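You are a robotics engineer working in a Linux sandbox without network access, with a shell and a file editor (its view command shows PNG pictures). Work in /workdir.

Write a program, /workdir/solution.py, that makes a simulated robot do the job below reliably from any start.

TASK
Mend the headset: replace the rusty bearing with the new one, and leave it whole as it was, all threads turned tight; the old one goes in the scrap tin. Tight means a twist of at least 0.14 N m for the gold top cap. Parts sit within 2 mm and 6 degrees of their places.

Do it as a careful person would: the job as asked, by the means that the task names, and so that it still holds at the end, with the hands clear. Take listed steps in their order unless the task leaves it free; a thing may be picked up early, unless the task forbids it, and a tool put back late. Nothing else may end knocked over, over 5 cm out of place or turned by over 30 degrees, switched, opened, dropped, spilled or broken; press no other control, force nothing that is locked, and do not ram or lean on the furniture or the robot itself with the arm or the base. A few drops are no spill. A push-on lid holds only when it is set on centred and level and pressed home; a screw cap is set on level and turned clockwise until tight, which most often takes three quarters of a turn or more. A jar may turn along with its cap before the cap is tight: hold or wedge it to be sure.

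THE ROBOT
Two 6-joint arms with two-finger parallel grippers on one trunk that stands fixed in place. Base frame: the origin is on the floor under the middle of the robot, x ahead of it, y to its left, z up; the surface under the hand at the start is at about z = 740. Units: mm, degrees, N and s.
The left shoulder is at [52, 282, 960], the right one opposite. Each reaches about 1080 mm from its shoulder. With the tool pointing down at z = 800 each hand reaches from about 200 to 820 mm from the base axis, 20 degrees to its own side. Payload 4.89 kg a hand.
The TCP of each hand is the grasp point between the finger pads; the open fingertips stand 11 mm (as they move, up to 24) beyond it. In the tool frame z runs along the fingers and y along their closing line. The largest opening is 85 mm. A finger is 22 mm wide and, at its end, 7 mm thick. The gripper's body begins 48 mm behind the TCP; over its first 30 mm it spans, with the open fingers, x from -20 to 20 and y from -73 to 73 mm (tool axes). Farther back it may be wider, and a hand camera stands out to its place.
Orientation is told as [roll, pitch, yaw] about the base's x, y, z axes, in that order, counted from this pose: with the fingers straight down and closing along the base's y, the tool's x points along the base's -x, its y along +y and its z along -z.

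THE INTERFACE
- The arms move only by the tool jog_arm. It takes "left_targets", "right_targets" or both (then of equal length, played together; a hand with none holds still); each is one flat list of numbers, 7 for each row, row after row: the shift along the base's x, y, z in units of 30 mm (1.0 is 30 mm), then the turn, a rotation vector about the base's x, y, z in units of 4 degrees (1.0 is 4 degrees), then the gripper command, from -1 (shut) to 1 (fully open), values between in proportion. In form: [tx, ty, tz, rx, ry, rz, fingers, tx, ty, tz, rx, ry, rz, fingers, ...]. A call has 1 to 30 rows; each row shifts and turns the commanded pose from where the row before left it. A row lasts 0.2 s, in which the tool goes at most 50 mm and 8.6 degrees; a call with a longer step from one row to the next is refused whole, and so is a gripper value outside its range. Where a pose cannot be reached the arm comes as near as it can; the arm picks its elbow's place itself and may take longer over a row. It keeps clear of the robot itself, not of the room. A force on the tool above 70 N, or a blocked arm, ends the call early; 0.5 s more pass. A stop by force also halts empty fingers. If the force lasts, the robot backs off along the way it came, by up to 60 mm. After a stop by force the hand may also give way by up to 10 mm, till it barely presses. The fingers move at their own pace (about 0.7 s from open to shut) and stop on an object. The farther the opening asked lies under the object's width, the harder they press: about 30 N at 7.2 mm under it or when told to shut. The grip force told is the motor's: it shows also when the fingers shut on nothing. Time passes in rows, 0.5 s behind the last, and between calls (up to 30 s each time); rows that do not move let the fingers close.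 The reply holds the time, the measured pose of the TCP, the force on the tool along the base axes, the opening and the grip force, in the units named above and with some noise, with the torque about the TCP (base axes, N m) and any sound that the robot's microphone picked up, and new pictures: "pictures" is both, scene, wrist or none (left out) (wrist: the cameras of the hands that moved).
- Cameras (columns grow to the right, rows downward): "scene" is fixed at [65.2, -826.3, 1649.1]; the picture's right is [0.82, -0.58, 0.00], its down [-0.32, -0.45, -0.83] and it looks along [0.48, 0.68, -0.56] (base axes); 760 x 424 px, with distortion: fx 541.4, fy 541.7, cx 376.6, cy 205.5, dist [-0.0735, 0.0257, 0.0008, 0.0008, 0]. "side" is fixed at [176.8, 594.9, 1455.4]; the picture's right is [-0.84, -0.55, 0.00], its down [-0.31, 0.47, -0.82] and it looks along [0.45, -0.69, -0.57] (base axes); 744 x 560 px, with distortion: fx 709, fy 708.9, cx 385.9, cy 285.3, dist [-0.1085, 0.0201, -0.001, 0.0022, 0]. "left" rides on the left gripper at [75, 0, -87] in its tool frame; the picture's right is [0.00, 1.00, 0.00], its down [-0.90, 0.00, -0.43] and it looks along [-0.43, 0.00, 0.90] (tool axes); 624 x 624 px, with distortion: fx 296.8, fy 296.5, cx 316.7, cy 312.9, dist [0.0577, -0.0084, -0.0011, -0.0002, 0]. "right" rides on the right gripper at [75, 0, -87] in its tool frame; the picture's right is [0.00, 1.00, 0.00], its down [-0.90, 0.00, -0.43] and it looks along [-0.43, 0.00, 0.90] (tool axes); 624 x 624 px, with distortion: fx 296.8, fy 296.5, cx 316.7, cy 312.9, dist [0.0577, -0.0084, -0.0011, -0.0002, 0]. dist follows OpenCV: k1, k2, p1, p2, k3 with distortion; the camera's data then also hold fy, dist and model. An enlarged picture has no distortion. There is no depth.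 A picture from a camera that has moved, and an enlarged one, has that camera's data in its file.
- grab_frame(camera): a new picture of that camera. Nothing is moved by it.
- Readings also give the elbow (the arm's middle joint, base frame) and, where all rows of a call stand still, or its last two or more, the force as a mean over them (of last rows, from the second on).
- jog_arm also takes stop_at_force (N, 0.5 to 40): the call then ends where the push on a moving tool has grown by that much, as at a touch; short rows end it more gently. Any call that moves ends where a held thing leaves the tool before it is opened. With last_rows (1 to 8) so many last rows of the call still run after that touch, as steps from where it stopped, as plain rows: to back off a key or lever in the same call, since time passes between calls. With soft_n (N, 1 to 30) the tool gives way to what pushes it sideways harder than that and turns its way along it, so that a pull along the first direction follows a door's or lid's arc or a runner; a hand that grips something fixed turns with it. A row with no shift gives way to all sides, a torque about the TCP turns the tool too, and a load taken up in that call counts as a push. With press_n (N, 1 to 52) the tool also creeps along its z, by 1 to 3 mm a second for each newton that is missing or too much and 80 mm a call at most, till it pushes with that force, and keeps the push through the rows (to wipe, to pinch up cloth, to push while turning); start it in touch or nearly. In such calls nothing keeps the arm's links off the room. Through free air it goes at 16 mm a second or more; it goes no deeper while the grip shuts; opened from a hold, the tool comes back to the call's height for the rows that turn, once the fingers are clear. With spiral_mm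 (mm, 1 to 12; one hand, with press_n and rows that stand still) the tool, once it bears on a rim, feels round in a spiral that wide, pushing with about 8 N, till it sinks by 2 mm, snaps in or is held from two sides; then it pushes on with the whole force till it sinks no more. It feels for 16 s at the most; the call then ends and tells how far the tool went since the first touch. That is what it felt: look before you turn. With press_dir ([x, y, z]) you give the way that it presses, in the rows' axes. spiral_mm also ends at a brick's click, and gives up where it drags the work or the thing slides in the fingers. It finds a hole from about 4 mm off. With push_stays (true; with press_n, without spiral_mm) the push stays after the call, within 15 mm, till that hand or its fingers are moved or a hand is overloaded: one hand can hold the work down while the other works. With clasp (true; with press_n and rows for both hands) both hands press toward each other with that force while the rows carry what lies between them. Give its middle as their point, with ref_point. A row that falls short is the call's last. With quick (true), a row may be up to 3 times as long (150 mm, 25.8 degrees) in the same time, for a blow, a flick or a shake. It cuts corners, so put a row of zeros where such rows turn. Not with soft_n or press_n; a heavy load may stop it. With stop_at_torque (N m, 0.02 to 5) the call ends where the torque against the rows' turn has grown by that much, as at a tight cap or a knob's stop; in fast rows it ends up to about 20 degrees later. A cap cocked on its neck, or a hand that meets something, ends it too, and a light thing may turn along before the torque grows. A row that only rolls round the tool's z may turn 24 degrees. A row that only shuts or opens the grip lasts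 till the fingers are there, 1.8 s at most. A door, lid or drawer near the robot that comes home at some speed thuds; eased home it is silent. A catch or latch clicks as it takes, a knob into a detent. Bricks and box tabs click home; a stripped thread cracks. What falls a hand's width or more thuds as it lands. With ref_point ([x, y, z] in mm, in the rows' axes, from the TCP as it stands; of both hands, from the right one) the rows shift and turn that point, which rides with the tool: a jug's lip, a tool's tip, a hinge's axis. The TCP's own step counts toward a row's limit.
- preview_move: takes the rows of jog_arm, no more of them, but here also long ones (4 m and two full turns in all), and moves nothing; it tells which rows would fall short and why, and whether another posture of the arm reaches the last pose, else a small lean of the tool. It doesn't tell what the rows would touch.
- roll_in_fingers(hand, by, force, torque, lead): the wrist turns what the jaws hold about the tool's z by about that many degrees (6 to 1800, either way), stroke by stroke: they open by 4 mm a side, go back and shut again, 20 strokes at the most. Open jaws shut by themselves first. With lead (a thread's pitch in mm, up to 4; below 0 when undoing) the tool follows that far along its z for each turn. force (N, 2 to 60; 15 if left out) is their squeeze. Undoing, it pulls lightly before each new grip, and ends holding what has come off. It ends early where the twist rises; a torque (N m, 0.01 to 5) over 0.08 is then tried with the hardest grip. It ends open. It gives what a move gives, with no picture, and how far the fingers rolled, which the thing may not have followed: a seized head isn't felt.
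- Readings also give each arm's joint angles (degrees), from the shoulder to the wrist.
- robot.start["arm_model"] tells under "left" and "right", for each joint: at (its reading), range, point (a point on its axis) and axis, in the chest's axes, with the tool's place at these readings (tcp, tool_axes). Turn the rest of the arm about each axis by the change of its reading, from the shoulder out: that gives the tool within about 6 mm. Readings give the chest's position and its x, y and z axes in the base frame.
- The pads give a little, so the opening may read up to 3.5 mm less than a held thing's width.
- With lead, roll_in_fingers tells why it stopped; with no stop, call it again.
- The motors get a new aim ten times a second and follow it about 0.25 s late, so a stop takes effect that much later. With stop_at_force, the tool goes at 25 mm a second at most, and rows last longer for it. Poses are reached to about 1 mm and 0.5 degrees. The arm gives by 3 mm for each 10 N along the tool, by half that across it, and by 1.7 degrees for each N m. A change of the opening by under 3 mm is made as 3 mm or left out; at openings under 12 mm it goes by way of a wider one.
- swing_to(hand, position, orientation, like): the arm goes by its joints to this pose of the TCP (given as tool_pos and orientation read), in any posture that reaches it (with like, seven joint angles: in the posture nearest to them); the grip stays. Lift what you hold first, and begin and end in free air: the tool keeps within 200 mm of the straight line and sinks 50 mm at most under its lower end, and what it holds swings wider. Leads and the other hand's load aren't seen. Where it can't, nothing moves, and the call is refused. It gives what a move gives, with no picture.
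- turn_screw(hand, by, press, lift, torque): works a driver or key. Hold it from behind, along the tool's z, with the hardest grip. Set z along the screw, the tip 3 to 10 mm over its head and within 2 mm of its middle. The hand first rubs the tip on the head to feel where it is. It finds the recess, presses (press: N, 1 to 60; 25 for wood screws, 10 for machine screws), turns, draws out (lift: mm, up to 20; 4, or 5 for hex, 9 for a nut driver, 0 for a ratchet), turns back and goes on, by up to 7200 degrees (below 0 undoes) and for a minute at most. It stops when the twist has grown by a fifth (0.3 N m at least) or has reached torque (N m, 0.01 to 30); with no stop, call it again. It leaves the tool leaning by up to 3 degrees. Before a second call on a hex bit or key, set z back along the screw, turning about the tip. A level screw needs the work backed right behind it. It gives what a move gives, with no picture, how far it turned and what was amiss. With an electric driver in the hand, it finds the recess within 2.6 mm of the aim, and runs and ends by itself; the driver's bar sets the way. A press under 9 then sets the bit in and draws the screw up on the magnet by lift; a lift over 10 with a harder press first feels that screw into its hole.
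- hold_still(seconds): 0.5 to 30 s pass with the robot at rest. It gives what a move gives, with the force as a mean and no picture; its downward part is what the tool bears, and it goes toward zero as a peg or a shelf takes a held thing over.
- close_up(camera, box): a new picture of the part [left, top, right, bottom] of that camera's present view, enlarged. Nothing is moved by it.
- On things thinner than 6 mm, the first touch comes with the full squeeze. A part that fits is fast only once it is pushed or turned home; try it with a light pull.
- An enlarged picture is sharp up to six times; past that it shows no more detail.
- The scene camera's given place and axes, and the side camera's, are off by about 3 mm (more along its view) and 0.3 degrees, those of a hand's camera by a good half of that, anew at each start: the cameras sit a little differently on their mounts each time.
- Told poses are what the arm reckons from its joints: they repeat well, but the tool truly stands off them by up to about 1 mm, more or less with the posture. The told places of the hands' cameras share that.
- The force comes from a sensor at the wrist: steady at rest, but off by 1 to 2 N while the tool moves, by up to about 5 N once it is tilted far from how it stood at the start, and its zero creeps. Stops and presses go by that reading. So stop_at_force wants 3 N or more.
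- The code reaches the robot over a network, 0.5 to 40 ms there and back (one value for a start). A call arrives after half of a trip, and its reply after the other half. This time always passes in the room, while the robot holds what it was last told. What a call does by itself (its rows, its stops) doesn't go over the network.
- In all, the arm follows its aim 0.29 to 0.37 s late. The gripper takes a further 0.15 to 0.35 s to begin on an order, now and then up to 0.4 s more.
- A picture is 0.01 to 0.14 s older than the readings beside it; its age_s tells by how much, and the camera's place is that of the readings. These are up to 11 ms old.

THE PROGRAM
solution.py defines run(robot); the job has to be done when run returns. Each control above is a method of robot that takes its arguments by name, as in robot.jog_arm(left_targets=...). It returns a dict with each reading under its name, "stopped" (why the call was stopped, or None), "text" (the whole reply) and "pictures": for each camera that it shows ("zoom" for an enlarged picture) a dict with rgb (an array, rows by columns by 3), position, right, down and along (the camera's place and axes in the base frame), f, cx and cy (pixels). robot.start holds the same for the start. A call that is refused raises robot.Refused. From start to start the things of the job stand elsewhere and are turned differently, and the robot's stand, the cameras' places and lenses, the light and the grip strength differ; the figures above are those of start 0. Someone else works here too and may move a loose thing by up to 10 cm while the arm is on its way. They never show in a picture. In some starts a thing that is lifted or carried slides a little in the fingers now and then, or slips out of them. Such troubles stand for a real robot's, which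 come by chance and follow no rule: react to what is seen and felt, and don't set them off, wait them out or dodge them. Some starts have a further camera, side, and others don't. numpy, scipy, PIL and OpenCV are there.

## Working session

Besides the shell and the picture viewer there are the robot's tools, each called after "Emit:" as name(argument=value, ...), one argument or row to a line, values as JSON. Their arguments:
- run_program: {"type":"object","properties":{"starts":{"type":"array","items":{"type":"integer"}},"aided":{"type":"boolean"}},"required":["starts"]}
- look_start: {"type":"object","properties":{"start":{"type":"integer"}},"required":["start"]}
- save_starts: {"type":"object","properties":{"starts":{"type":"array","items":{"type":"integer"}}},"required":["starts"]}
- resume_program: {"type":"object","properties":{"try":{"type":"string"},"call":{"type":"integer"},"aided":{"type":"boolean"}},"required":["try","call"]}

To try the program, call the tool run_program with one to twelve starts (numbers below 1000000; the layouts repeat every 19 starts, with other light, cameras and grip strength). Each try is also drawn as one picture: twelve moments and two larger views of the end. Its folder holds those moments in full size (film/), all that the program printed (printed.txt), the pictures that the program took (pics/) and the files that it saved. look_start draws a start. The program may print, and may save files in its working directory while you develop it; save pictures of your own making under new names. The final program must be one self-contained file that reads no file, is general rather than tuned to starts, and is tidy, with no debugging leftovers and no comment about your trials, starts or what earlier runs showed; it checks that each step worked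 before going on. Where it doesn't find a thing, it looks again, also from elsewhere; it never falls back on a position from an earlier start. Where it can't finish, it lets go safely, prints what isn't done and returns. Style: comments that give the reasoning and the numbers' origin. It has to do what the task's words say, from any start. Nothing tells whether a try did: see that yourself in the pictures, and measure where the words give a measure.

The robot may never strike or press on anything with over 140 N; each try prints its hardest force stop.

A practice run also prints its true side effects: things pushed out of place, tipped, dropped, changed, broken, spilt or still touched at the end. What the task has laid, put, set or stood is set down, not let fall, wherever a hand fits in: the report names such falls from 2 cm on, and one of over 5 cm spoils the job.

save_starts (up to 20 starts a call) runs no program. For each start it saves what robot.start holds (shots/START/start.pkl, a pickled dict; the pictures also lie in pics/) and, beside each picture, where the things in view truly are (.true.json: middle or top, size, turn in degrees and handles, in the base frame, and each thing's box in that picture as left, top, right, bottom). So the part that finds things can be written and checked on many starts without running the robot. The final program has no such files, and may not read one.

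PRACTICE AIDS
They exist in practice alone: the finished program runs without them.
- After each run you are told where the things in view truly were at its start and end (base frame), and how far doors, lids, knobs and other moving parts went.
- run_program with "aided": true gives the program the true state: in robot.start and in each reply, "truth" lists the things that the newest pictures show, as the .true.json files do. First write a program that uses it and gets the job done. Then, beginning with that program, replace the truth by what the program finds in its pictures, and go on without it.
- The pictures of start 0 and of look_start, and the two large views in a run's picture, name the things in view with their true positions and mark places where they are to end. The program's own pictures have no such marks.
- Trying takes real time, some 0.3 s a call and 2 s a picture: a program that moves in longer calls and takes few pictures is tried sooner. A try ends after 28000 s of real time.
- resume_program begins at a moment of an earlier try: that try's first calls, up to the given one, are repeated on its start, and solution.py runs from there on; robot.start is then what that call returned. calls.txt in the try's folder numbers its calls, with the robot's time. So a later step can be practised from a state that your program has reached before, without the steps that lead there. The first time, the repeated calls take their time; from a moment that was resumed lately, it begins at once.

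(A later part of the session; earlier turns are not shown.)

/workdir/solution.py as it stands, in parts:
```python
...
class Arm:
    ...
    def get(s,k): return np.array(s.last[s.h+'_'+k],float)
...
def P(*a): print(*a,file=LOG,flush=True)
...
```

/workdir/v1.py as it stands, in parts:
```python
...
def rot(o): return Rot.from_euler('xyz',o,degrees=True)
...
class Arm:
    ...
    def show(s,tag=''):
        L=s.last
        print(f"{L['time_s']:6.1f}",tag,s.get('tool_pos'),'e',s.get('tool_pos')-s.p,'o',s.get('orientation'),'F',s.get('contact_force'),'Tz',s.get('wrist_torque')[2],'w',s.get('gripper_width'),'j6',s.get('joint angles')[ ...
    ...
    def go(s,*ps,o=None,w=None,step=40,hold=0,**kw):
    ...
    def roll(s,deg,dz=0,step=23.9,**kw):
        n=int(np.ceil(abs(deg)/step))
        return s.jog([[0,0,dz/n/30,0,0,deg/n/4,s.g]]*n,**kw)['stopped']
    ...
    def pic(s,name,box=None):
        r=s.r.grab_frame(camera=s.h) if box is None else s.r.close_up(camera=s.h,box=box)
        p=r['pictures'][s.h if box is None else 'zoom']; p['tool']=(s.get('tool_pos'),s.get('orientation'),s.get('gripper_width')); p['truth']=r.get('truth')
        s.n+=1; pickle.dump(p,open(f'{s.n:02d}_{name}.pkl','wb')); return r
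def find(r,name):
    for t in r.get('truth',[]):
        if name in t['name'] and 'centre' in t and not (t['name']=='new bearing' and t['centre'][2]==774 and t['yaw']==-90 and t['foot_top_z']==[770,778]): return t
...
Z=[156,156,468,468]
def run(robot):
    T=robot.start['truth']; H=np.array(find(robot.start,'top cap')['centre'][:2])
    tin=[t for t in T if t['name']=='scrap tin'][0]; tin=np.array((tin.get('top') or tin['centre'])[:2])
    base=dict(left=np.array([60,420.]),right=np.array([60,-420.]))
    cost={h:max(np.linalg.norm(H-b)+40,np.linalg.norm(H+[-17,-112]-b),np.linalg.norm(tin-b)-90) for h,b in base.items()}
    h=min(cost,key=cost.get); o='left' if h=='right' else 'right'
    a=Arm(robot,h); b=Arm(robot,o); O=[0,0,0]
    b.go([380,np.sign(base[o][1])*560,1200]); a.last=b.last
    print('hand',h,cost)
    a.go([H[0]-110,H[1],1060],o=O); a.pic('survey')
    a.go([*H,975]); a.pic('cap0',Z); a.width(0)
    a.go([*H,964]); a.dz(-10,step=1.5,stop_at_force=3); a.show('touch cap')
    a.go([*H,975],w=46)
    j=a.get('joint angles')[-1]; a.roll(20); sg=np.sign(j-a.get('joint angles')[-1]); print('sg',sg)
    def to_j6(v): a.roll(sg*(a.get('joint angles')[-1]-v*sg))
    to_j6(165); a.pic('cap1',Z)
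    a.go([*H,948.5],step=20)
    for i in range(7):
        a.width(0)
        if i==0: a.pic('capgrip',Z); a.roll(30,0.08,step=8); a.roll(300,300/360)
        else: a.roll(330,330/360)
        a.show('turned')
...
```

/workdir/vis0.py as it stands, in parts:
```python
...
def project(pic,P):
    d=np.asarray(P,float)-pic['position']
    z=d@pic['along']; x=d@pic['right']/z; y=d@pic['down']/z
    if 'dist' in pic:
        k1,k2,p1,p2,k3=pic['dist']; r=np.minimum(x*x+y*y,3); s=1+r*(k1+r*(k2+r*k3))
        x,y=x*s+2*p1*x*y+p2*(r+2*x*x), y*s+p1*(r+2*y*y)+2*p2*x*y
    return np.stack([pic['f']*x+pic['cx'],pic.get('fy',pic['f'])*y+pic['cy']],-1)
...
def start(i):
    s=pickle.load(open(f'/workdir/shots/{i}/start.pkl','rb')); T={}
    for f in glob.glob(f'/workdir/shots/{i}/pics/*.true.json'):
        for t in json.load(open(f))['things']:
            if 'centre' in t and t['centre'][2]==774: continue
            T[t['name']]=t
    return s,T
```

View /workdir/v/a.png

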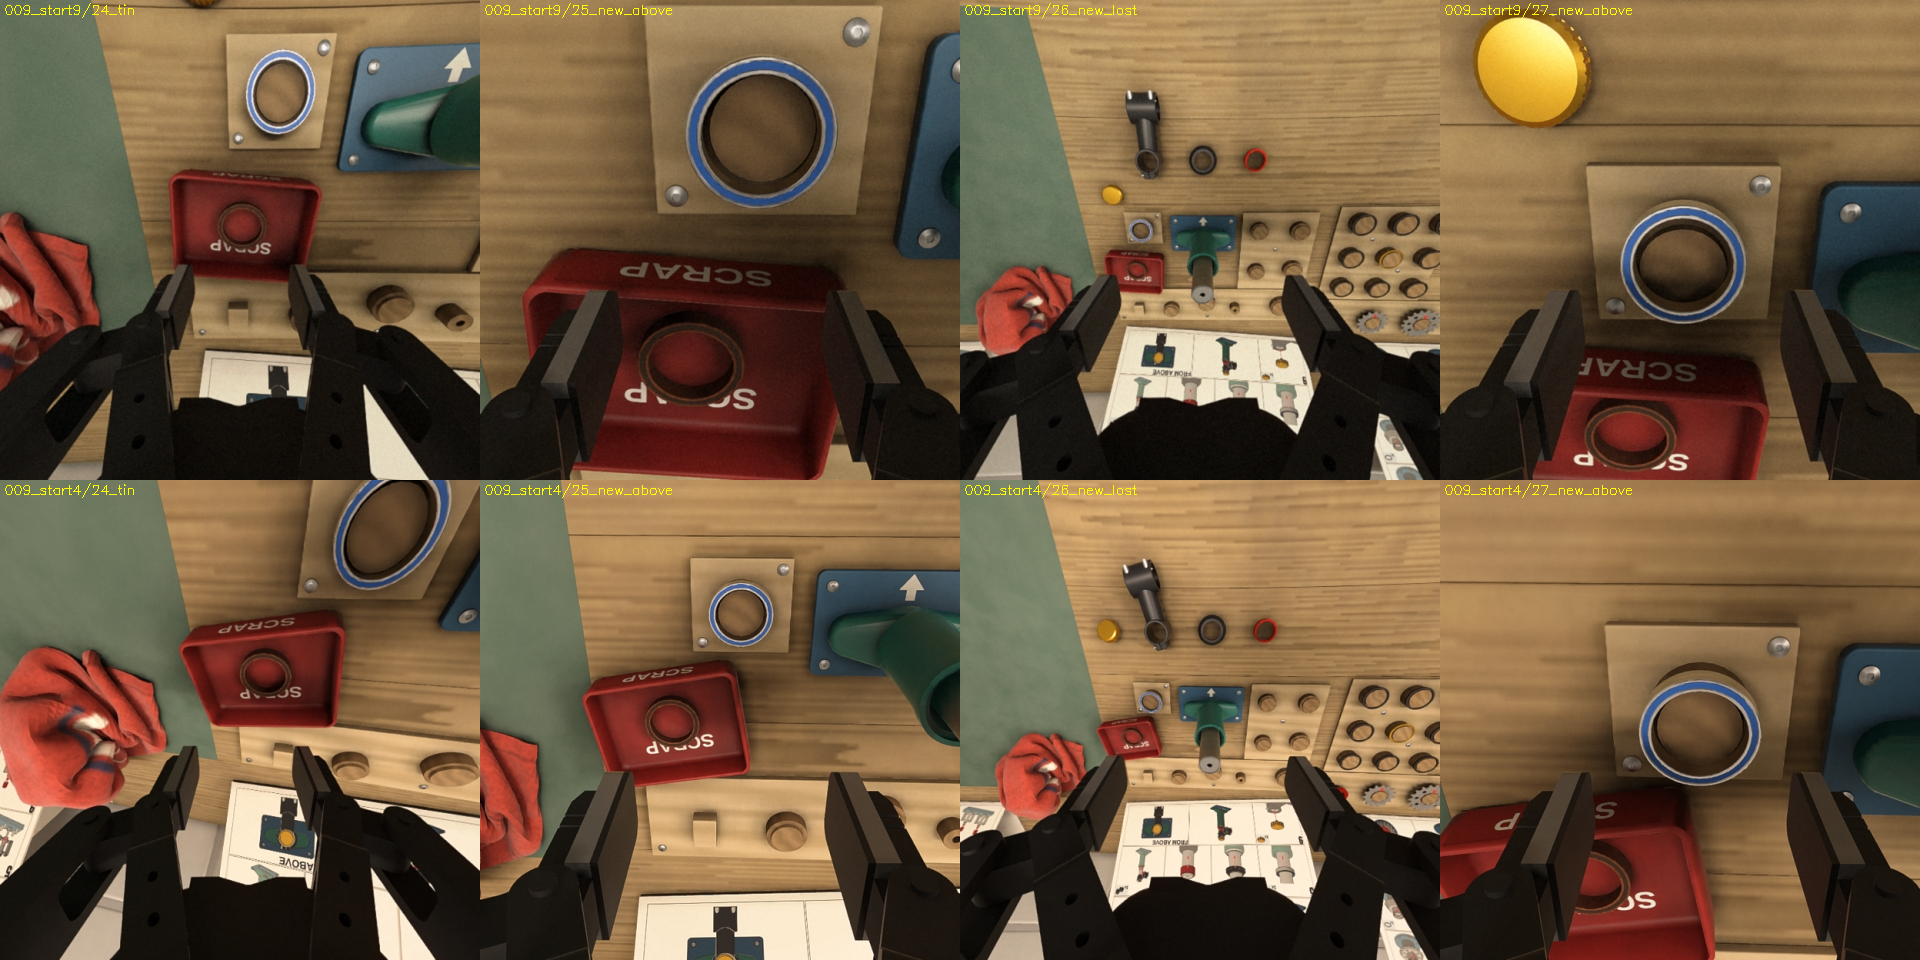

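```bash
cd /workdir; cat > vc.py <<'E'
import cv2
import numpy as np
from scipy.spatial.transform import Rotation
UP = np.array([0.0, 0.0, 1.0])
def turn(degrees, axis=UP):
    return Rotation.from_rotvec(np.radians(degrees) * np.asarray(axis, float))
def discs(*rings):
    a = np.linspace(0, 2 * np.pi, 36, endpoint=False)
    return np.vstack([np.c_[r * np.cos(a), r * np.sin(a), np.full(36, z)] for r, z in rings])
def box(xs, ys, zs):
    return np.array([(x, y, z) for x in xs for y in ys for z in zs], float)
def fingertip(opening):
    return np.sqrt(57.13 ** 2 - (opening / 2 - 4.93) ** 2) - 32.04
COLOURS = {
    'gold': lambda u, v, l: (v < -0.45) & (u < 0.55),
    'red': lambda u, v, l: (u > 0.55) & (u - 2.5 * v > 0.65),
    'black': lambda u, v, l: (v > 0.15) & (u > -0.27) & (u < 0.1) & (l < -0.15),
    'rust': lambda u, v, l: (u > -0.05) & (u < 0.52) & (u + v > 0.15) & (l < -0.6),
    'seal': lambda u, v, l: (v > 0.64) & (u < -0.3),
    'tin': lambda u, v, l: (u > 0.45) & (u - 2.5 * v < 0.65),
    'stand': lambda u, v, l: (u < -0.44) & (v > 0.1),
    'bench': lambda u, v, l: (np.hypot(u, v) < 0.13) | (np.hypot(u + 0.33, v - 0.18) < 0.08),
}
def tones(rgb):
    a = np.log(cv2.GaussianBlur(rgb.astype(np.float32), (0, 0), 0.8) + 6)
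    return np.dstack([a[..., 0] - a[..., 1], a[..., 2] - a[..., 1], a[..., 1]])
def wood_tone(rgb):
    t = tones(rgb).reshape(-1, 3)
    return np.median(t[(t[:, 0] > 0.05) & (t[:, 0] < 0.35) & (t[:, 1] < -0.22) & (t[:, 1] > -0.55) & (t[:, 2] > 4.2)], axis=0)
class View:
    def __init__(self, picture, wood, hand, opening, shift=np.zeros(3)):
        self.K = np.array([[picture['f'], 0, picture['cx']], [0, picture.get('fy', picture['f']), picture['cy']], [0, 0, 1]])
        rgb = picture['rgb']
        if 'dist' in picture:
            rgb = cv2.undistort(rgb, self.K, np.array(picture['dist']))
        self.rgb=rgb
        place, attitude = hand
        self.eye = picture['position'] + attitude.apply(shift)
        self.P = self.K @ np.array([picture['right'], picture['down'], picture['along']])
        self.tones = tones(rgb) - wood
        self.clear = np.ones(rgb.shape[:2], np.uint8)
        w, tip = opening / 2, fingertip(opening)
        hidden = [box((-22, 60), (-60, 60), (42, 52))]
        for side in (-1, 1):
            hidden.append(box((-13, 30), (side * (w - 1), side * (w + 10)), (-tip - 1.5, 15)))
            hidden.append(np.vstack([box((-16, 30), (side * (w - 1), side * (w + 22)), (-tip + 16,)),
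                                     box((-23, 30), (side * min(w - 1, 12), side * 80), (52,))]))
        for body in hidden:
            cv2.fillConvexPoly(self.clear, cv2.convexHull(self.project(place + attitude.apply(body)).round().astype(np.int32)), 0)
    def project(self, points):
        q = (points - self.eye) @ self.P.T
        return q[..., :2] / np.maximum(q[..., 2:], 10)
    def on_level(self, pixels, z):
        rays = np.concatenate([pixels, np.ones_like(pixels[..., :1])], -1) @ np.linalg.inv(self.P).T
        return self.eye + rays * (z - self.eye[2]) / rays[..., 2:]
    def mask(self, colour):
        return COLOURS[colour](*np.moveaxis(self.tones, 2, 0)).astype(np.uint8) * self.clear
class Shape:
    def __init__(self, colour, bodies, bore=()):
        self.colour, self.bodies, self.bore = colour, bodies, bore
        self.points = np.vstack(bodies)
        self.radius = np.linalg.norm(self.points, axis=1).max()
def ring(colour,bore,*outline):
    return Shape(colour,[discs(*outline)],[discs((bore,outline[0][1])),discs((bore,outline[-1][1]))])
def lying(points,axis): return turn(90,axis).apply(points)
def shapes(q={}):
    g=lambda k,d: q.get(k,d)
    return dict(
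    cap=Shape('gold',[discs((g('cr',17),g('cz0',-1.5)),(g('cr',17),g('cz1',7.7)),(g('cr1',15),9.7))]),
    sleeve=ring('red',g('sb',14.7),(g('sr',17),-7.5),(g('sr',17),7.5)),
    cover=ring('black',g('vb',14.7),(g('vr',23),g('vz0',-5.75)),(g('vr',23),g('vz1',-1)),(g('vr1',19),5.75)),
    rusty=ring('rust',g('rb',16),(g('rr',20.5),-4),(g('rr',20.5),4)),
    new=ring('seal',g('nb',17.3),(g('nr',19.5),4)),
    stem=Shape('black',[discs((g('tr',18.5),-20),(g('tr',18.5),20)),lying(discs((g('ar',15.5),-17),(g('ar',15.5),-60)),(0,1,0)),
        lying(discs((g('kr',20),-g('kw',20)),(g('kr',20),g('kw',20))),(1,0,0))+(-g('kx',70),0,0),box((15,g('lx',26)),(-g('lw',8),g('lw',8)),(-g('lz',16),g('lz',16)))]))
class Window:
    N = 72
    def __init__(self, view, shape, pose):
        centre, attitude = pose
        pixels = view.project(centre + attitude.apply(shape.points))
        low, high = pixels.min(0), pixels.max(0)
        per_mm = view.K[0, 0] / np.linalg.norm(centre - view.eye)
        self.cell = ((high - low).max() + 30 * per_mm) / self.N
        self.origin = (low + high - self.N * self.cell) / 2
        self.view, self.shape, self.mm = view, shape, self.cell / per_mm
        self.grid = np.mgrid[:self.N, :self.N][::-1].reshape(2, -1).astype(np.float32)
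        at = (self.grid.T * self.cell + self.origin).astype(np.float32).reshape(self.N, self.N, 2)
        def sample(image):
            return cv2.remap(cv2.GaussianBlur(image.astype(np.float32), (0, 0), self.cell / 2), at, None, cv2.INTER_LINEAR)
        self.clear = (sample(view.clear) > 0.97).astype(np.float32)
        self.seen = sample(view.mask(shape.colour)) * self.clear
    def outside(self, pose):
        centre, attitude = pose
        matrix = attitude.as_matrix().T
        def distance(body):
            corners = ((self.view.project(centre + body @ matrix) - self.origin) / self.cell).astype(np.float32)
            hull = cv2.convexHull(corners)[:, 0]
            normals = (np.roll(hull, -1, 0) - hull)[:, ::-1] * np.float32([1, -1])
            normals /= np.linalg.norm(normals, axis=1, keepdims=True) + 1e-9
            return (normals @ self.grid - (normals * hull).sum(1, keepdims=True)).max(0)
        d = np.min([distance(body) for body in self.shape.bodies], axis=0)
        if self.shape.bore:
            d = np.maximum(d, -np.max([distance(end) for end in self.shape.bore], axis=0))
        return d.reshape(self.N, self.N)
    def drawn(self, pose):
        return (0.5 - 0.5 * np.tanh(self.outside(pose) / 0.7)) * self.clear
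    def agreement(self, pose):
        d = self.outside(pose)
        drawn, seen = (d < 0) & (self.clear > 0), (self.seen > 0.5) & (d * self.mm < 6)
        return 2 * (drawn & seen).sum() / max(drawn.sum() + seen.sum(), (d < 0).sum(), 1)
def fit(views, shape, pose, free='xyzab'):
    windows = [Window(view, shape, pose) for view in views]
    axes = np.eye(6)[['xyzabc'.index(k) for k in free]] * (1, 1, 1, 2, 2, 2)
    def moved(step):
        return pose[0] + step[:3], pose[1] * Rotation.from_rotvec(np.radians(step[3:]))
    for blur in (3, 1, 0.3):
        def misfit(at):
            return np.concatenate([cv2.GaussianBlur(w.drawn(at) - w.seen, (0, 0), blur).ravel() for w in windows])
        for _ in range(10):
            now = misfit(pose)
            J = np.array([misfit(moved(0.2 * axis)) - now for axis in axes]) / 0.2
            JJ = J @ J.T
            step = -np.linalg.solve(JJ + (1e-3 * JJ.trace() / blur**-1 + 1e-6) * np.eye(len(axes)), J @ now)
            pose = moved(step / max(1, np.abs(step).max() / 5) @ axes)
            if np.abs(step).max() < 0.1 * blur:
                break
    return pose, np.mean([w.agreement(pose) for w in windows])
def tilt(att): return np.degrees(np.arccos(np.clip(att.apply(UP)[2],-1,1)))
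def overlay(view,shape,pose,size=360):
    im=view.rgb.copy(); m=view.mask(shape.colour)
    im[view.clear==0]=im[view.clear==0]//2+np.uint8([0,0,90])
    e=cv2.morphologyEx(m,cv2.MORPH_GRADIENT,np.ones((2,2),np.uint8))>0; im[e]=(255,0,255)
    for b in list(shape.bodies)+list(shape.bore):
        h=cv2.convexHull((view.project(pose[0]+pose[1].apply(b))*16).astype(np.int32)); cv2.polylines(im,[h],True,(0,255,0),1,cv2.LINE_AA,4)
    px=view.project(pose[0]+pose[1].apply(shape.points)); c=(px.min(0)+px.max(0))/2; r=(px.max(0)-px.min(0)).max()*0.65
    k=size/(2*r); return cv2.warpAffine(im,np.array([[k,0,-k*(c[0]-r)],[0,k,-k*(c[1]-r)]]),(size,size))[...,::-1]
E
cat > t1.py <<'E'
import pickle,glob,time,sys
from vc import *
np.set_printoptions(suppress=True,precision=2,linewidth=200)
S=[0,1,3,4,6,9,12,16]
H={0:(605,25),1:(905,-175),3:(605,225),4:(855,75),6:(555,-225),9:(705,25),12:(555,75),16:(805,25)}
NAME=dict(cap='gold top cap',stem='black stem',sleeve='red steerer',cover='bearing cover',rusty='rusty',new='new bearing')
def files(s,n): return sorted(glob.glob(f'runs/009_start{s}/*_{n}.pkl'))
def load(f): return pickle.load(open(f,'rb'))
WOOD={s:wood_tone(load(files(s,'survey')[0])['rgb']) for s in S}
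def hand(p): return p['tool'][0],Rotation.from_euler('xyz',p['tool'][1],degrees=True)
def view(s,p,shift=np.zeros(3)): return View(p,WOOD[s],hand(p),float(p['tool'][2]),shift)
def truth(p,k):
    for t in p['truth']:
        if NAME[k] in t['name'] and 'centre' in t and t['centre'][2]!=774:
            c=np.array(t['centre']); R=turn(t['yaw']+90 if k=='stem' else 0)
            if k=='stem': c=c+R.apply([32,0,0])
            return c,R,t['tilt']
I=Rotation.identity()
def calibrate(s,sh):
    cs=[];Rs=[]
    for n in ('cap0','cap1'):
        p=load(files(s,n)[0]); (c,_),sc=fit([view(s,p)],sh['cap'],(np.array([*H[s],924.4])+[2,-2,1],I),'xyz'); cs.append(c); Rs.append(hand(p)[1].as_matrix())
    A=np.vstack([np.c_[np.eye(3)[:,:2],-R] for R in Rs]); b=np.concatenate([c-[0,0,924.4] for c in cs])
    x=np.linalg.lstsq(A,b,rcond=None)[0]
    return x[:2],x[2:],sc,cs[0][2]-cs[1][2]
if __name__=='__main__':
    sh=shapes(); ims=[]
    for s in S:
        C,e,sc,dz=calibrate(s,sh); print(s,WOOD[s],'H err',C-H[s],'shift',e,round(sc,3),round(dz,2))
        if s in (3,16,6):
          for k,n in (('cap','cap0'),('cap','cap_held'),('stem','stem_over'),('sleeve','sleeve_held'),('cover','cover_held'),('rusty','rusty_carried'),('new','new_over'),('stem','stem_put'),('cover','cover_put'),('stem','survey')):
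            p=load(files(s,n)[0]); c,R,ti=truth(p,k); v=view(s,p,e); t0=time.time()
            pose,sc=fit([v],sh[k],(c+[3,-2,2],R),'xyzabc' if k=='stem' else 'xyzab'); print('   ',n,pose[0]-c,(R.inv()*pose[1]).as_rotvec(degrees=True),ti,round(sc,3),round(time.time()-t0,2))
            ims.append(overlay(v,sh[k],pose))
    cv2.imwrite('v/a.png',np.vstack([np.hstack(ims[i:i+5]) for i in range(0,20,5)]))
E
python3 t1.py
```

```text
0 [ 0.21 -0.39  5.08] H err [0.59 0.68] shift [ 0.44 -1.38  1.99] 0.991 -0.18
1 [ 0.17 -0.33  5.12] H err [ 0.25 -0.45] shift [-0.65 -0.43  2.3 ] 0.99 -0.26
3 [ 0.13 -0.31  4.87] H err [0.09 0.93] shift [ 0.35 -0.83 -1.26] 0.971 -0.43
    cap0 [-0.56  0.93  1.23] [ 0.3   4.02 -0.11] 0 0.992 0.03
    cap_held [-0.11  0.79 -0.46] [-0.01  1.11  0.03] 0 0.994 0.03
    stem_over [ -5.47   0.84 -26.9 ] [ 0.03 20.95  0.12] 0 0.975 0.14
    sleeve_held [ 0.24  0.77 -0.84] [-0.05 -1.47  0.09] 0 0.984 0.06
    cover_held [0.97 0.66 1.26] [-0.67 11.28 -0.37] 1 0.892 0.09
    rusty_carried [-0.62  1.32  0.09] [ 0.56 -2.19  0.16] 0 0.962 0.06
    new_over [-1.79  0.93  2.1 ] [0.15 0.75 0.01] 0 0.902 0.1
    stem_put [ -8.82   1.78 -34.94] [ 0.19 27.36  0.63] 0 0.973 0.15
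    cover_put [ 2.83  0.81 -3.88] [ 1.13 -5.05  0.33] 0 0.873 0.11
    survey [ -3.61   0.5  -42.98] [-0.43 26.71  0.35] 0 0.919 0.15
4 [ 0.24 -0.4   4.96] H err [-0.31  0.78] shift [-0.25 -1.04  0.8 ] 0.987 -0.4
6 [ 0.16 -0.35  5.08] H err [-0.21  1.  ] shift [-0.23  0.92  3.14] 0.989 0.21
    cap0 [-0.79  1.02  1.47] [ 0.36  3.72 -0.09] 0 0.989 0.03
    cap_held [0.3  1.12 0.2 ] [-0.69  2.46 -0.01] 0 0.998 0.03
    stem_over [ -5.42   0.64 -26.57] [-0.11 21.08 -0.41] 0 0.983 0.13
    sleeve_held [ 0.44  0.97 -0.32] [ 0.41 -1.34  0.1 ] 0 0.973 0.05
    cover_held [1.11 0.72 1.75] [-0.57 10.32 -0.29] 0 0.89 0.11
    rusty_carried [-1.06  0.98  1.18] [ 6.59 -3.57  0.52] 6 0.964 0.06
    new_over [-2.62  0.89  2.62] [-0.05  1.    0.07] 0 0.89 0.09
    stem_put [ -8.42  -0.54 -34.6 ] [-0.16 27.3  -1.33] 0 0.973 0.15
    cover_put [ 2.73  1.02 -4.17] [ 1.27 -4.44  0.4 ] 0 0.868 0.08
    survey [ -0.63   0.77 -46.35] [ 0.56 27.06 -0.11] 0 0.912 0.17
9 [ 0.21 -0.39  4.95] H err [0.05 0.3 ] shift [1.17 1.27 0.01] 0.991 -0.14
12 [ 0.2  -0.35  4.93] H err [0.58 0.14] shift [-0.47  2.3  -2.77] 0.991 -0.52
16 [ 0.24 -0.39  4.96] H err [-0.78 -0.24] shift [-0.09  2.16  0.33] 0.99 -0.69
    cap0 [-1.71 -0.23  1.57] [-0.18  5.65 -0.12] 0 0.993 0.02
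    cap_held [-0.24 -0.38 -1.14] [-0.57  0.43 -0.01] 0 1.0 0.02
    stem_over [ -5.66  -1.04 -27.12] [-0.54 21.13 -0.64] 0 0.985 0.12
    sleeve_held [-0.8   0.19 -0.45] [-0.06 -1.08  0.07] 0 0.971 0.05
    cover_held [-0.51  0.24  1.67] [-0.15 11.61 -0.25] 0 0.898 0.12
    rusty_carried [-9.91  1.48 17.19] [-0.91 20.89 -1.18] 0 0.771 0.15
    new_over [-2.97  0.17  2.39] [0.01 0.68 0.02] 0 0.915 0.1
    stem_put [ 0.71 -0.34 -2.84] [-2.61 -2.4   0.48] 0 0.921 0.19
    cover_put [ 1.78 -0.09 -3.18] [-0.06 -4.66  0.22] 0 0.88 0.12
    survey [ -4.46  -0.67 -43.01] [-0.63 27.47  0.13] 0 0.918 0.23
```

View /workdir/v/a.png

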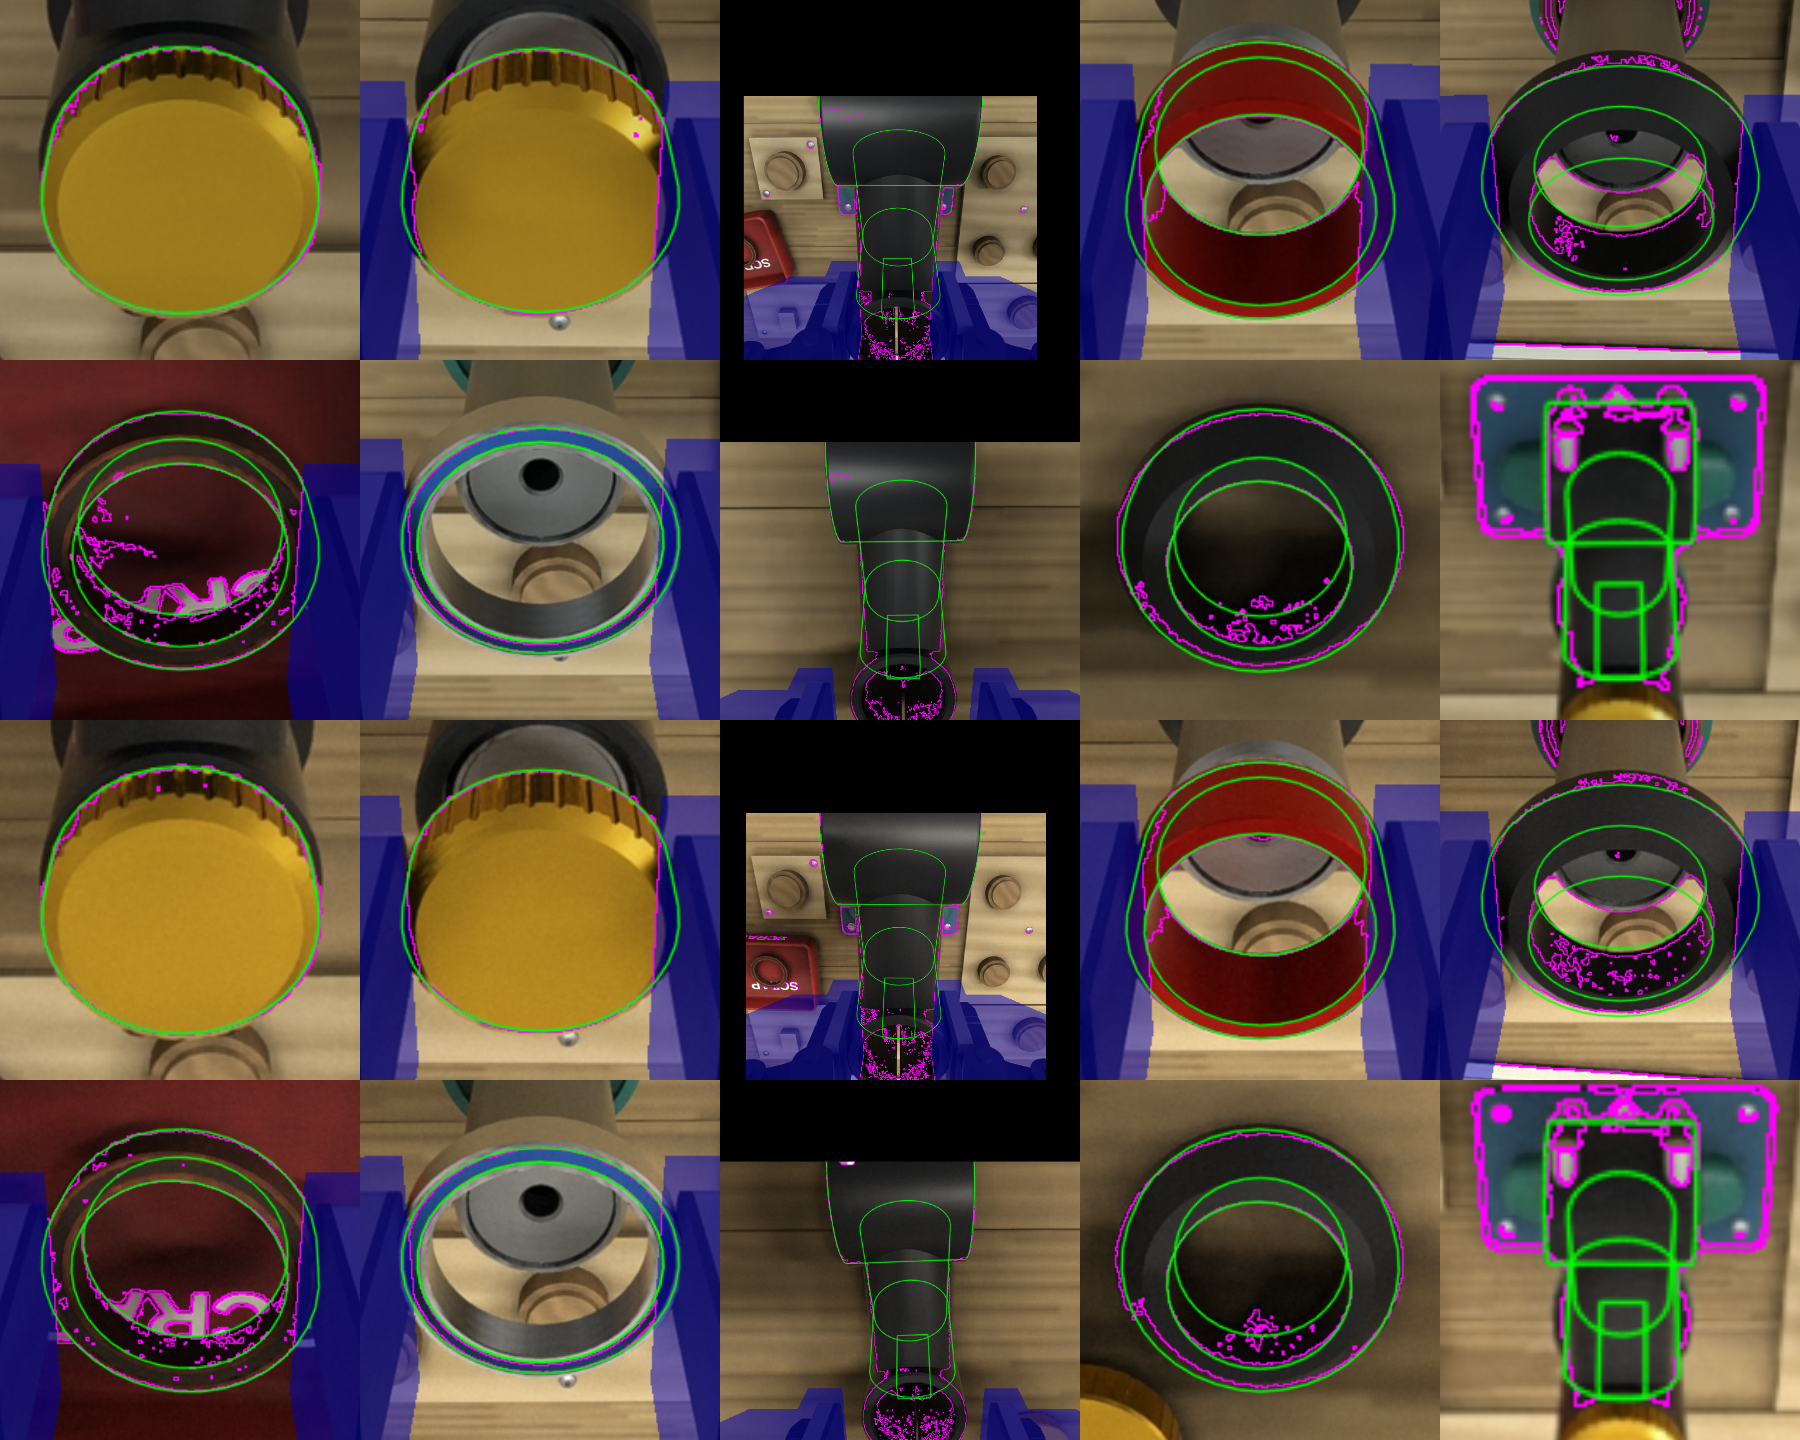

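```bash
cd /workdir; cat > t2.py <<'E'
from t1 import *
sh=shapes()
for s in S:
    C,e,sc,dz=calibrate(s,sh); print(s,'H err',C-H[s],'shift',e)
    for k,n in (('cap','cap0'),('cap','cap1'),('cap','capgrip'),('cap','cap_held'),('sleeve','sleeve_held'),('sleeve','sleeve_carried'),('sleeve','sleeve_over')):
      for f in files(s,n):
        p=load(f); c,R,ti=truth(p,k); v=view(s,p,e); P,A=hand(p)
        pose,sc=fit([v],sh[k],(c+[1,-1,1],R),'xyz'); cam=A.inv().apply(p['position']-P)
        print('   ',n.ljust(15),'inhand',A.inv().apply(pose[0]-P),'abs-H',pose[0][:2]-H[s] if 'carr' not in n else '','tcp-H',P[:2]-H[s],p['tool'][1],'cam',cam,round(sc,3))
E
python3 t2.py | head -48
```

```text
0 H err [0.59 0.68] shift [ 0.44 -1.38  1.99]
    cap0            inhand [  0.86  -0.42 -51.17] abs-H [0.57 0.68] tcp-H [-0.2  1.1] [0.  0.1 0. ] cam [-74.75   0.4   87.17] 0.991
    cap1            inhand [ -0.97  -0.57 -50.11] abs-H [0.59 0.69] tcp-H [-0.4  0.1] [ -0.2  -0.1 170.3] cam [-75.32  -0.32  87.13] 0.994
    capgrip         inhand [ -0.55  -0.77 -24.08] abs-H [0.54 0.86] tcp-H [-0.1  0.1] [ -0.2  -0.1 170.5] cam [-75.06  -0.42  87.23] 0.995
    cap_held        inhand [  0.66   0.31 -26.42] abs-H [0.55 0.72] tcp-H [-0.2  0.4] [ 0.  -0.2  0.4] cam [-74.79   0.52  87.06] 0.994
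    cap_held        inhand [  2.25   0.26 -17.97] abs-H [-89.82 -82.21] tcp-H [-92.1 -82.4] [-0.2 -0.1  0. ] cam [-75.15   0.5   87.03] 0.971
    sleeve_held     inhand [  0.56   0.53 -16.44] abs-H [0.22 0.63] tcp-H [-0.4  0.1] [ 0.  -0.2  0. ] cam [-74.7    0.5   87.26] 0.974
    sleeve_held     inhand [  0.04   0.45 -17.14] abs-H [-139.99   85.42] tcp-H [-140.   85.] [-0.1  0.1  0. ] cam [-74.95   0.35  87.17] 0.987
    sleeve_carried  inhand [  0.74   0.5  -16.49] abs-H  tcp-H [-140.7   85.6] [ 0.  -0.2  0. ] cam [-74.7    0.4   87.16] 0.98
    sleeve_over     inhand [  0.11   0.28 -17.69] abs-H [-0.79 -0.25] tcp-H [-0.9 -0.5] [-0.1  0.   0. ] cam [-74.8    0.25  86.9 ] 0.97
1 H err [ 0.25 -0.45] shift [-0.65 -0.43  2.3 ]
    cap0            inhand [ -0.14   0.16 -50.14] abs-H [ 0.26 -0.44] tcp-H [ 0.4 -0.6] [0. 0. 0.] cam [-74.6  -0.4  86.4] 0.989
    cap1            inhand [  0.56   0.96 -50.49] abs-H [ 0.23 -0.45] tcp-H [0.5 0.6] [  -0.1   -0.1 -157.7] cam [-75.18   0.37  86.33] 0.993
    capgrip         inhand [ -0.22  -0.09 -24.27] abs-H [ 0.01 -0.21] tcp-H [-0.1 -0.4] [  -0.1   -0.1 -157.5] cam [-75.23   0.01  86.03] 0.996
    cap_held        inhand [  1.44  -0.17 -25.9 ] abs-H [1.53 0.2 ] tcp-H [0.  0.4] [-0.1 -0.2  0.5] cam [-74.7   -0.4   86.16] 0.998
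    cap_held        inhand [-3.69  0.32 -9.67] abs-H [-138.79 -167.14] tcp-H [-135.1 -167.4] [-0.4  0.  -0.1] cam [-74.5   -0.33  86.  ] 0.988
    sleeve_held     inhand [  0.51  -0.08 -17.17] abs-H [0.34 0.08] tcp-H [-0.2  0.1] [ 0.2 -0.1  0. ] cam [-74.65  -0.4   86.33] 0.978
    sleeve_held     inhand [ -0.16   0.04 -17.6 ] abs-H [-139.06   84.57] tcp-H [-138.9   84.5] [0.1 0.  0. ] cam [-74.8   -0.15  86.3 ] 0.987
    sleeve_carried  inhand [  0.36   0.   -17.19] abs-H  tcp-H [-139.8   85.1] [ 0.2 -0.1  0. ] cam [-74.95  -0.3   86.23] 0.986
    sleeve_over     inhand [ -0.13  -0.43 -17.7 ] abs-H [-0.43  0.11] tcp-H [-0.3  0.5] [0.1 0.  0. ] cam [-74.8   -0.55  86.3 ] 0.977
3 H err [0.09 0.93] shift [ 0.35 -0.83 -1.26]
    cap0            inhand [ -0.04   1.32 -50.42] abs-H [0.09 0.92] tcp-H [ 0.3 -0.4] [0.  0.2 0. ] cam [-74.9    0.8   87.04] 0.992
    cap1            inhand [ -0.31  -0.73 -49.78] abs-H [0.09 0.93] tcp-H [0. 0.] [  -0.2   -0.1 -171.3] cam [-75.08  -0.73  87.13] 0.969
    capgrip         inhand [ -0.74  -0.76 -24.13] abs-H [0.36 0.78] tcp-H [-0.2 -0.2] [  -0.3   -0.1 -171.3] cam [-75.37  -0.84  87.03] 0.993
    cap_held        inhand [  0.8    0.77 -26.47] abs-H [0.25 0.78] tcp-H [-0.5  0.1] [-0.2  0.1  0.4] cam [-74.95   0.42  87.07] 0.996
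    sleeve_held     inhand [ -0.1    1.13 -16.98] abs-H [-0.37  0.76] tcp-H [-0.3 -0.4] [ 0.1 -0.1 -0.1] cam [-75.15   0.82  87.23] 0.967
    sleeve_held     inhand [ -0.36   0.7  -16.74] abs-H [-140.77   85.47] tcp-H [-140.5   84.8] [-0.1 -0.3 -0.1] cam [-75.14   0.32  87.3 ] 0.989
    sleeve_carried  inhand [ -0.02   0.74 -17.08] abs-H  tcp-H [-139.9   85. ] [ 0.1 -0.1 -0.1] cam [-75.05   0.42  86.93] 0.982
    sleeve_over     inhand [  0.17   0.85 -17.61] abs-H [0.57 0.32] tcp-H [ 0.3 -0.5] [-0.1 -0.3 -0.1] cam [-74.95   0.42  86.79] 0.974
4 H err [-0.31  0.78] shift [-0.25 -1.04  0.8 ]
    cap0            inhand [ -0.41   0.58 -50.43] abs-H [-0.3   0.78] tcp-H [0.2 0.2] [0.  0.1 0. ] cam [-75.45  -0.1   87.27] 0.988
    cap1            inhand [  0.72  -0.98 -49.75] abs-H [-0.34  0.78] tcp-H [ 0.3 -0.2] [   0.     0.1 -179.7] cam [-74.65  -0.11  87.37] 0.993
    capgrip         inhand [  0.67  -0.02 -24.74] abs-H [-0.38  0.65] tcp-H [0.2 0.6] [  -0.1    0.2 -179.5] cam [-74.71  -0.    87.24] 0.996
    cap_held        inhand [  1.46  -0.06 -25.59] abs-H [ 2.3  -0.24] tcp-H [ 0.8 -0.1] [-0.2 -0.1  0.5] cam [-75.55  -0.04  87.23] 0.994
    cap_held        inhand [-5.12 -0.24 -9.22] abs-H [-140.42 -168.51] tcp-H [-135.3 -168.3] [0.3 0.  0.2] cam [-75.3    0.12  87.3 ] 0.992
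    sleeve_held     inhand [ -0.64  -0.1  -16.95] abs-H [-0.59 -0.47] tcp-H [ 0.  -0.4] [ 0.1 -0.2  0. ] cam [-75.3   -0.15  87.26] 0.979
    sleeve_held     inhand [ -0.53   0.08 -16.65] abs-H [-140.99   85.08] tcp-H [-140.4   85. ] [ 0.   0.2 -0.3] cam [-75.31   0.01  87.14] 0.994
    sleeve_carried  inhand [ -0.69   0.16 -17.5 ] abs-H  tcp-H [-139.9   85. ] [ 0.1 -0.2  0. ] cam [-75.6    0.05  86.66] 0.98
    sleeve_over     inhand [ -0.61  -0.03 -16.9 ] abs-H [-0.97 -0.3 ] tcp-H [-0.3 -0.3] [ 0.1  0.2 -0.4] cam [-75.4   -0.07  87.04] 0.975
6 H err [-0.21  1.  ] shift [-0.23  0.92  3.14]
    cap0            inhand [ -0.34   0.61 -50.68] abs-H [-0.22  1.  ] tcp-H [0.3 0.3] [ 0.1  0.2 -0.1] cam [-75.2    0.62  85.74] 0.99
    cap1            inhand [  0.2   -1.24 -50.59] abs-H [-0.19  1.01] tcp-H [ 0.6 -0.2] [  -0.2   -0.1 -158.4] cam [-75.24  -0.56  85.93] 0.99
    capgrip         inhand [  0.08  -0.69 -23.97] abs-H [-0.29  0.77] tcp-H [0.1 0.1] [  -0.2   -0.1 -158.4] cam [-75.06  -0.64  86.13] 0.996
    cap_held        inhand [  1.17   1.11 -25.56] abs-H [1.11 1.07] tcp-H [-0.1  0. ] [-0.1 -0.1  0.2] cam [-75.15   0.91  85.83] 0.996
    sleeve_held     inhand [ -0.34   0.74 -16.63] abs-H [-0.11  0.96] tcp-H [0.2 0.2] [ 0.1 -0.1  0.1] cam [-75.25   0.28  85.83] 0.974
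    sleeve_held     inhand [ -1.12   1.17 -17.17] abs-H [-140.33   85.97] tcp-H [-139.2   84.8] [0.  0.  0.1] cam [-75.2    0.73  85.8 ] 0.99
    sleeve_carried  inhand [ -0.03   1.23 -16.47] abs-H  tcp-H [-139.5   85.1] [0.1 0.  0.1] cam [-75.1    0.78  85.7 ] 0.978
    sleeve_over     inhand [ -0.85   0.95 -16.86] abs-H [-0.26  0.84] tcp-H [ 0.6 -0.1] [0.  0.  0.2] cam [-75.2    0.56  86.2 ] 0.976Exception ignored on flushing sys.stdout:
BrokenPipeError: [Errno 32] Broken pipe
```

```bash
cd /workdir; python3 - <<'E'
s=open('vc.py').read()
s=s.replace("def __init__(self, picture, wood, hand, opening, shift=np.zeros(3)):","def __init__(self, picture, wood, hand, opening, mount):")
s=s.replace("self.eye = picture['position'] + attitude.apply(shift)","self.eye = place + attitude.apply(mount[0])")
s=s.replace("self.P = self.K @ np.array([picture['right'], picture['down'], picture['along']])","self.P = self.K @ attitude.apply(mount[1])")
open('vc.py','w').write(s)
s=open('t1.py').read()
s=s.replace("def view(s,p,shift=np.zeros(3)): return View(p,WOOD[s],hand(p),float(p['tool'][2]),shift)",
"""def mount0(s):
    p=load(files(s,'survey')[0]); P,A=hand(p)
    return A.inv().apply(p['position']-P),A.inv().apply([p['right'],p['down'],p['along']])
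M={s:mount0(s) for s in S}
def view(s,p,shift=np.zeros(3)): return View(p,WOOD[s],hand(p),float(p['tool'][2]),(M[s][0]+shift,M[s][1]))""")
open('t1.py','w').write(s)
E
cat > t3.py <<'E'
from t1 import *
from scipy.optimize import least_squares
import json,os
Q=json.load(open('dims.json')) if os.path.exists('dims.json') else {}
HALF=dict(cap=9.7,sleeve=7.5,cover=5.75,stem=20,new=4,rusty=4)
E={s:calibrate(s,shapes(Q))[1] for s in S}
def data(k,tags):
    D=[]
    for s in S:
        for tag in tags:
            for f in files(s,tag if tag.startswith('cap') and '_' not in tag else f'{k}_{tag}'):
                p=load(f); t=truth(p,k)
                if t is None or t[2]>1: continue
                c,R,_=t; on=np.linalg.norm(c[:2]-H[s])<3
                if on and not tag.startswith('cap') and k in('cover',): continue
                if on and tag=='above': continue
                free='xyz'
                if tag in('put','above'): c[2]=(758 if k=='new' else 744 if k=='rusty' else 740)+HALF[k]; free='xy'
                if tag in('cap0','cap1','capgrip'): c[2]=924.4; free='xy'
                if k=='stem': free+='c'
                v=view(s,p,E[s]); v.rgb=None; m=v.mask(shapes()[k].colour); v.tones=None; v.mask=lambda c,m=m:m
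                D.append([v,(c,R),free,f])
    return D
def tune(k,tags,keys):
    D=data(k,tags); x0=np.array(list(keys.values()),float)
    for it in range(7):
        sh=shapes({**Q,**dict(zip(keys,x0))})[k]; A=0;B=0;sc=[]
        for d in D:
            d[1],a=fit([d[0]],sh,d[1],d[2]); sc.append(a); w=Window(d[0],sh,d[1]); r=(w.drawn(d[1])-w.seen).ravel(); base=w.drawn(d[1])
            Jp=np.array([(w.drawn((d[1][0]+e[:3],d[1][1]*Rotation.from_rotvec(np.radians(e[3:]))))-base).ravel()/.1 for e in .1*np.eye(6)[['xyzabc'.index(c) for c in d[2]]]])
            Js=[]
            for i in range(len(x0)):
                w.shape=shapes({**Q,**dict(zip(keys,x0+.1*np.eye(len(x0))[i]))})[k]; Js.append((w.drawn(d[1])-base).ravel()/.1)
            Js=np.array(Js); Js=Js-np.linalg.lstsq(Jp.T,Js.T,rcond=None)[0].T@Jp
            A=A+Js@Js.T; B=B+Js@r
        x0=x0-np.clip(np.linalg.solve(A+1e-4*np.trace(A)*np.eye(len(x0)),B),-2,2)
    print(k,len(D),dict(zip(keys,x0.round(2))),np.round(np.percentile(sc,[0,50]),3),flush=True); Q.update(dict(zip(keys,x0.round(2))))
tune('cap',['cap0','cap1','capgrip','held','carried','put','above'],dict(cr=17,cz0=-1.5,cz1=7.7))
tune('sleeve',['held','carried','put','above','over'],dict(sb=14.7,sr=17))
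tune('cover',['held','carried','put','above'],dict(vb=14.7,vr=23,vz0=-5.75,vz1=-1,vr1=19))
tune('new',['held','above','over'],dict(nb=17.3,nr=19.5))
tune('stem',['carried','put','above','held'],dict(tr=18.5,ar=14.5,kr=18,kw=20,kx=70,lx=24,lw=8))
json.dump(Q,open('dims.json','w'))
E
time python3 t3.py
```

```text
cap 46 {'cr': np.float64(16.47), 'cz0': np.float64(3.9), 'cz1': np.float64(11.83)} [0.94 0.99]
sleeve 48 {'sb': np.float64(14.77), 'sr': np.float64(17.08)} [0.94 0.98]
cover 32 {'vb': np.float64(16.34), 'vr': np.float64(22.68), 'vz0': np.float64(-2.42), 'vz1': np.float64(-6.27), 'vr1': np.float64(14.98)} [0.89 0.93]
new 23 {'nb': np.float64(17.97), 'nr': np.float64(19.46)} [0.   0.87]
stem 42 {'tr': np.float64(16.83), 'ar': np.float64(13.92), 'kr': np.float64(17.92), 'kw': np.float64(19.88), 'kx': np.float64(70.85), 'lx': np.float64(23.75), 'lw': np.float64(8.38)} [0.92 0.94]
real	1m7.739s
user	1m41.035s
sys	0m0.774s
```

```bash
cd /workdir; python3 - <<'E'
src=open('v1.py').read()
head=src[:src.index('def run(robot):')]
body='''
def run(robot):
    H=np.array(find(robot.start,'top cap')['centre'][:2])
    a=Arm(robot,'right'); b=Arm(robot,'left')
    b.go([380,560,1200]); a.last=b.last
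    R=rot([0,0,90])*rot([0,-64.5,0]); a.go([H[0],H[1]-160,1100],o=rot([0,0,90])); 
    for n,(x,z,box) in enumerate(((-35,895,[190,110,434,354]),(0,865,[250,250,374,374]),(0,928,[250,250,374,374]),(-70,903,[230,230,394,394]))):
        cam=np.array([H[0]+x,H[1]-230,z-(45 if n==0 else 0)]); a.go(cam-R.apply([-75,0,87]),o=R); a.last=robot.hold_still(seconds=0.5); a.show('')
        r=a.pic(f'side{n}',box)
    print({k:v for k,v in r.items() if k not in('pictures','truth','text')}); print(r['text'][:900])
    r=robot.close_up(camera='right',box=[0,0,624,624]); print({k:v for k,v in r['pictures']['zoom'].items() if k!='rgb'})
    r=robot.preview_move(right_targets=[20,0,0,0,0,0,1]); print({k:v for k,v in r.items() if k not in('pictures','truth')})
    print(robot.start['arm_model'])
'''
open('solution.py','w').write(head+body)
E
```

```text
(no output)
```

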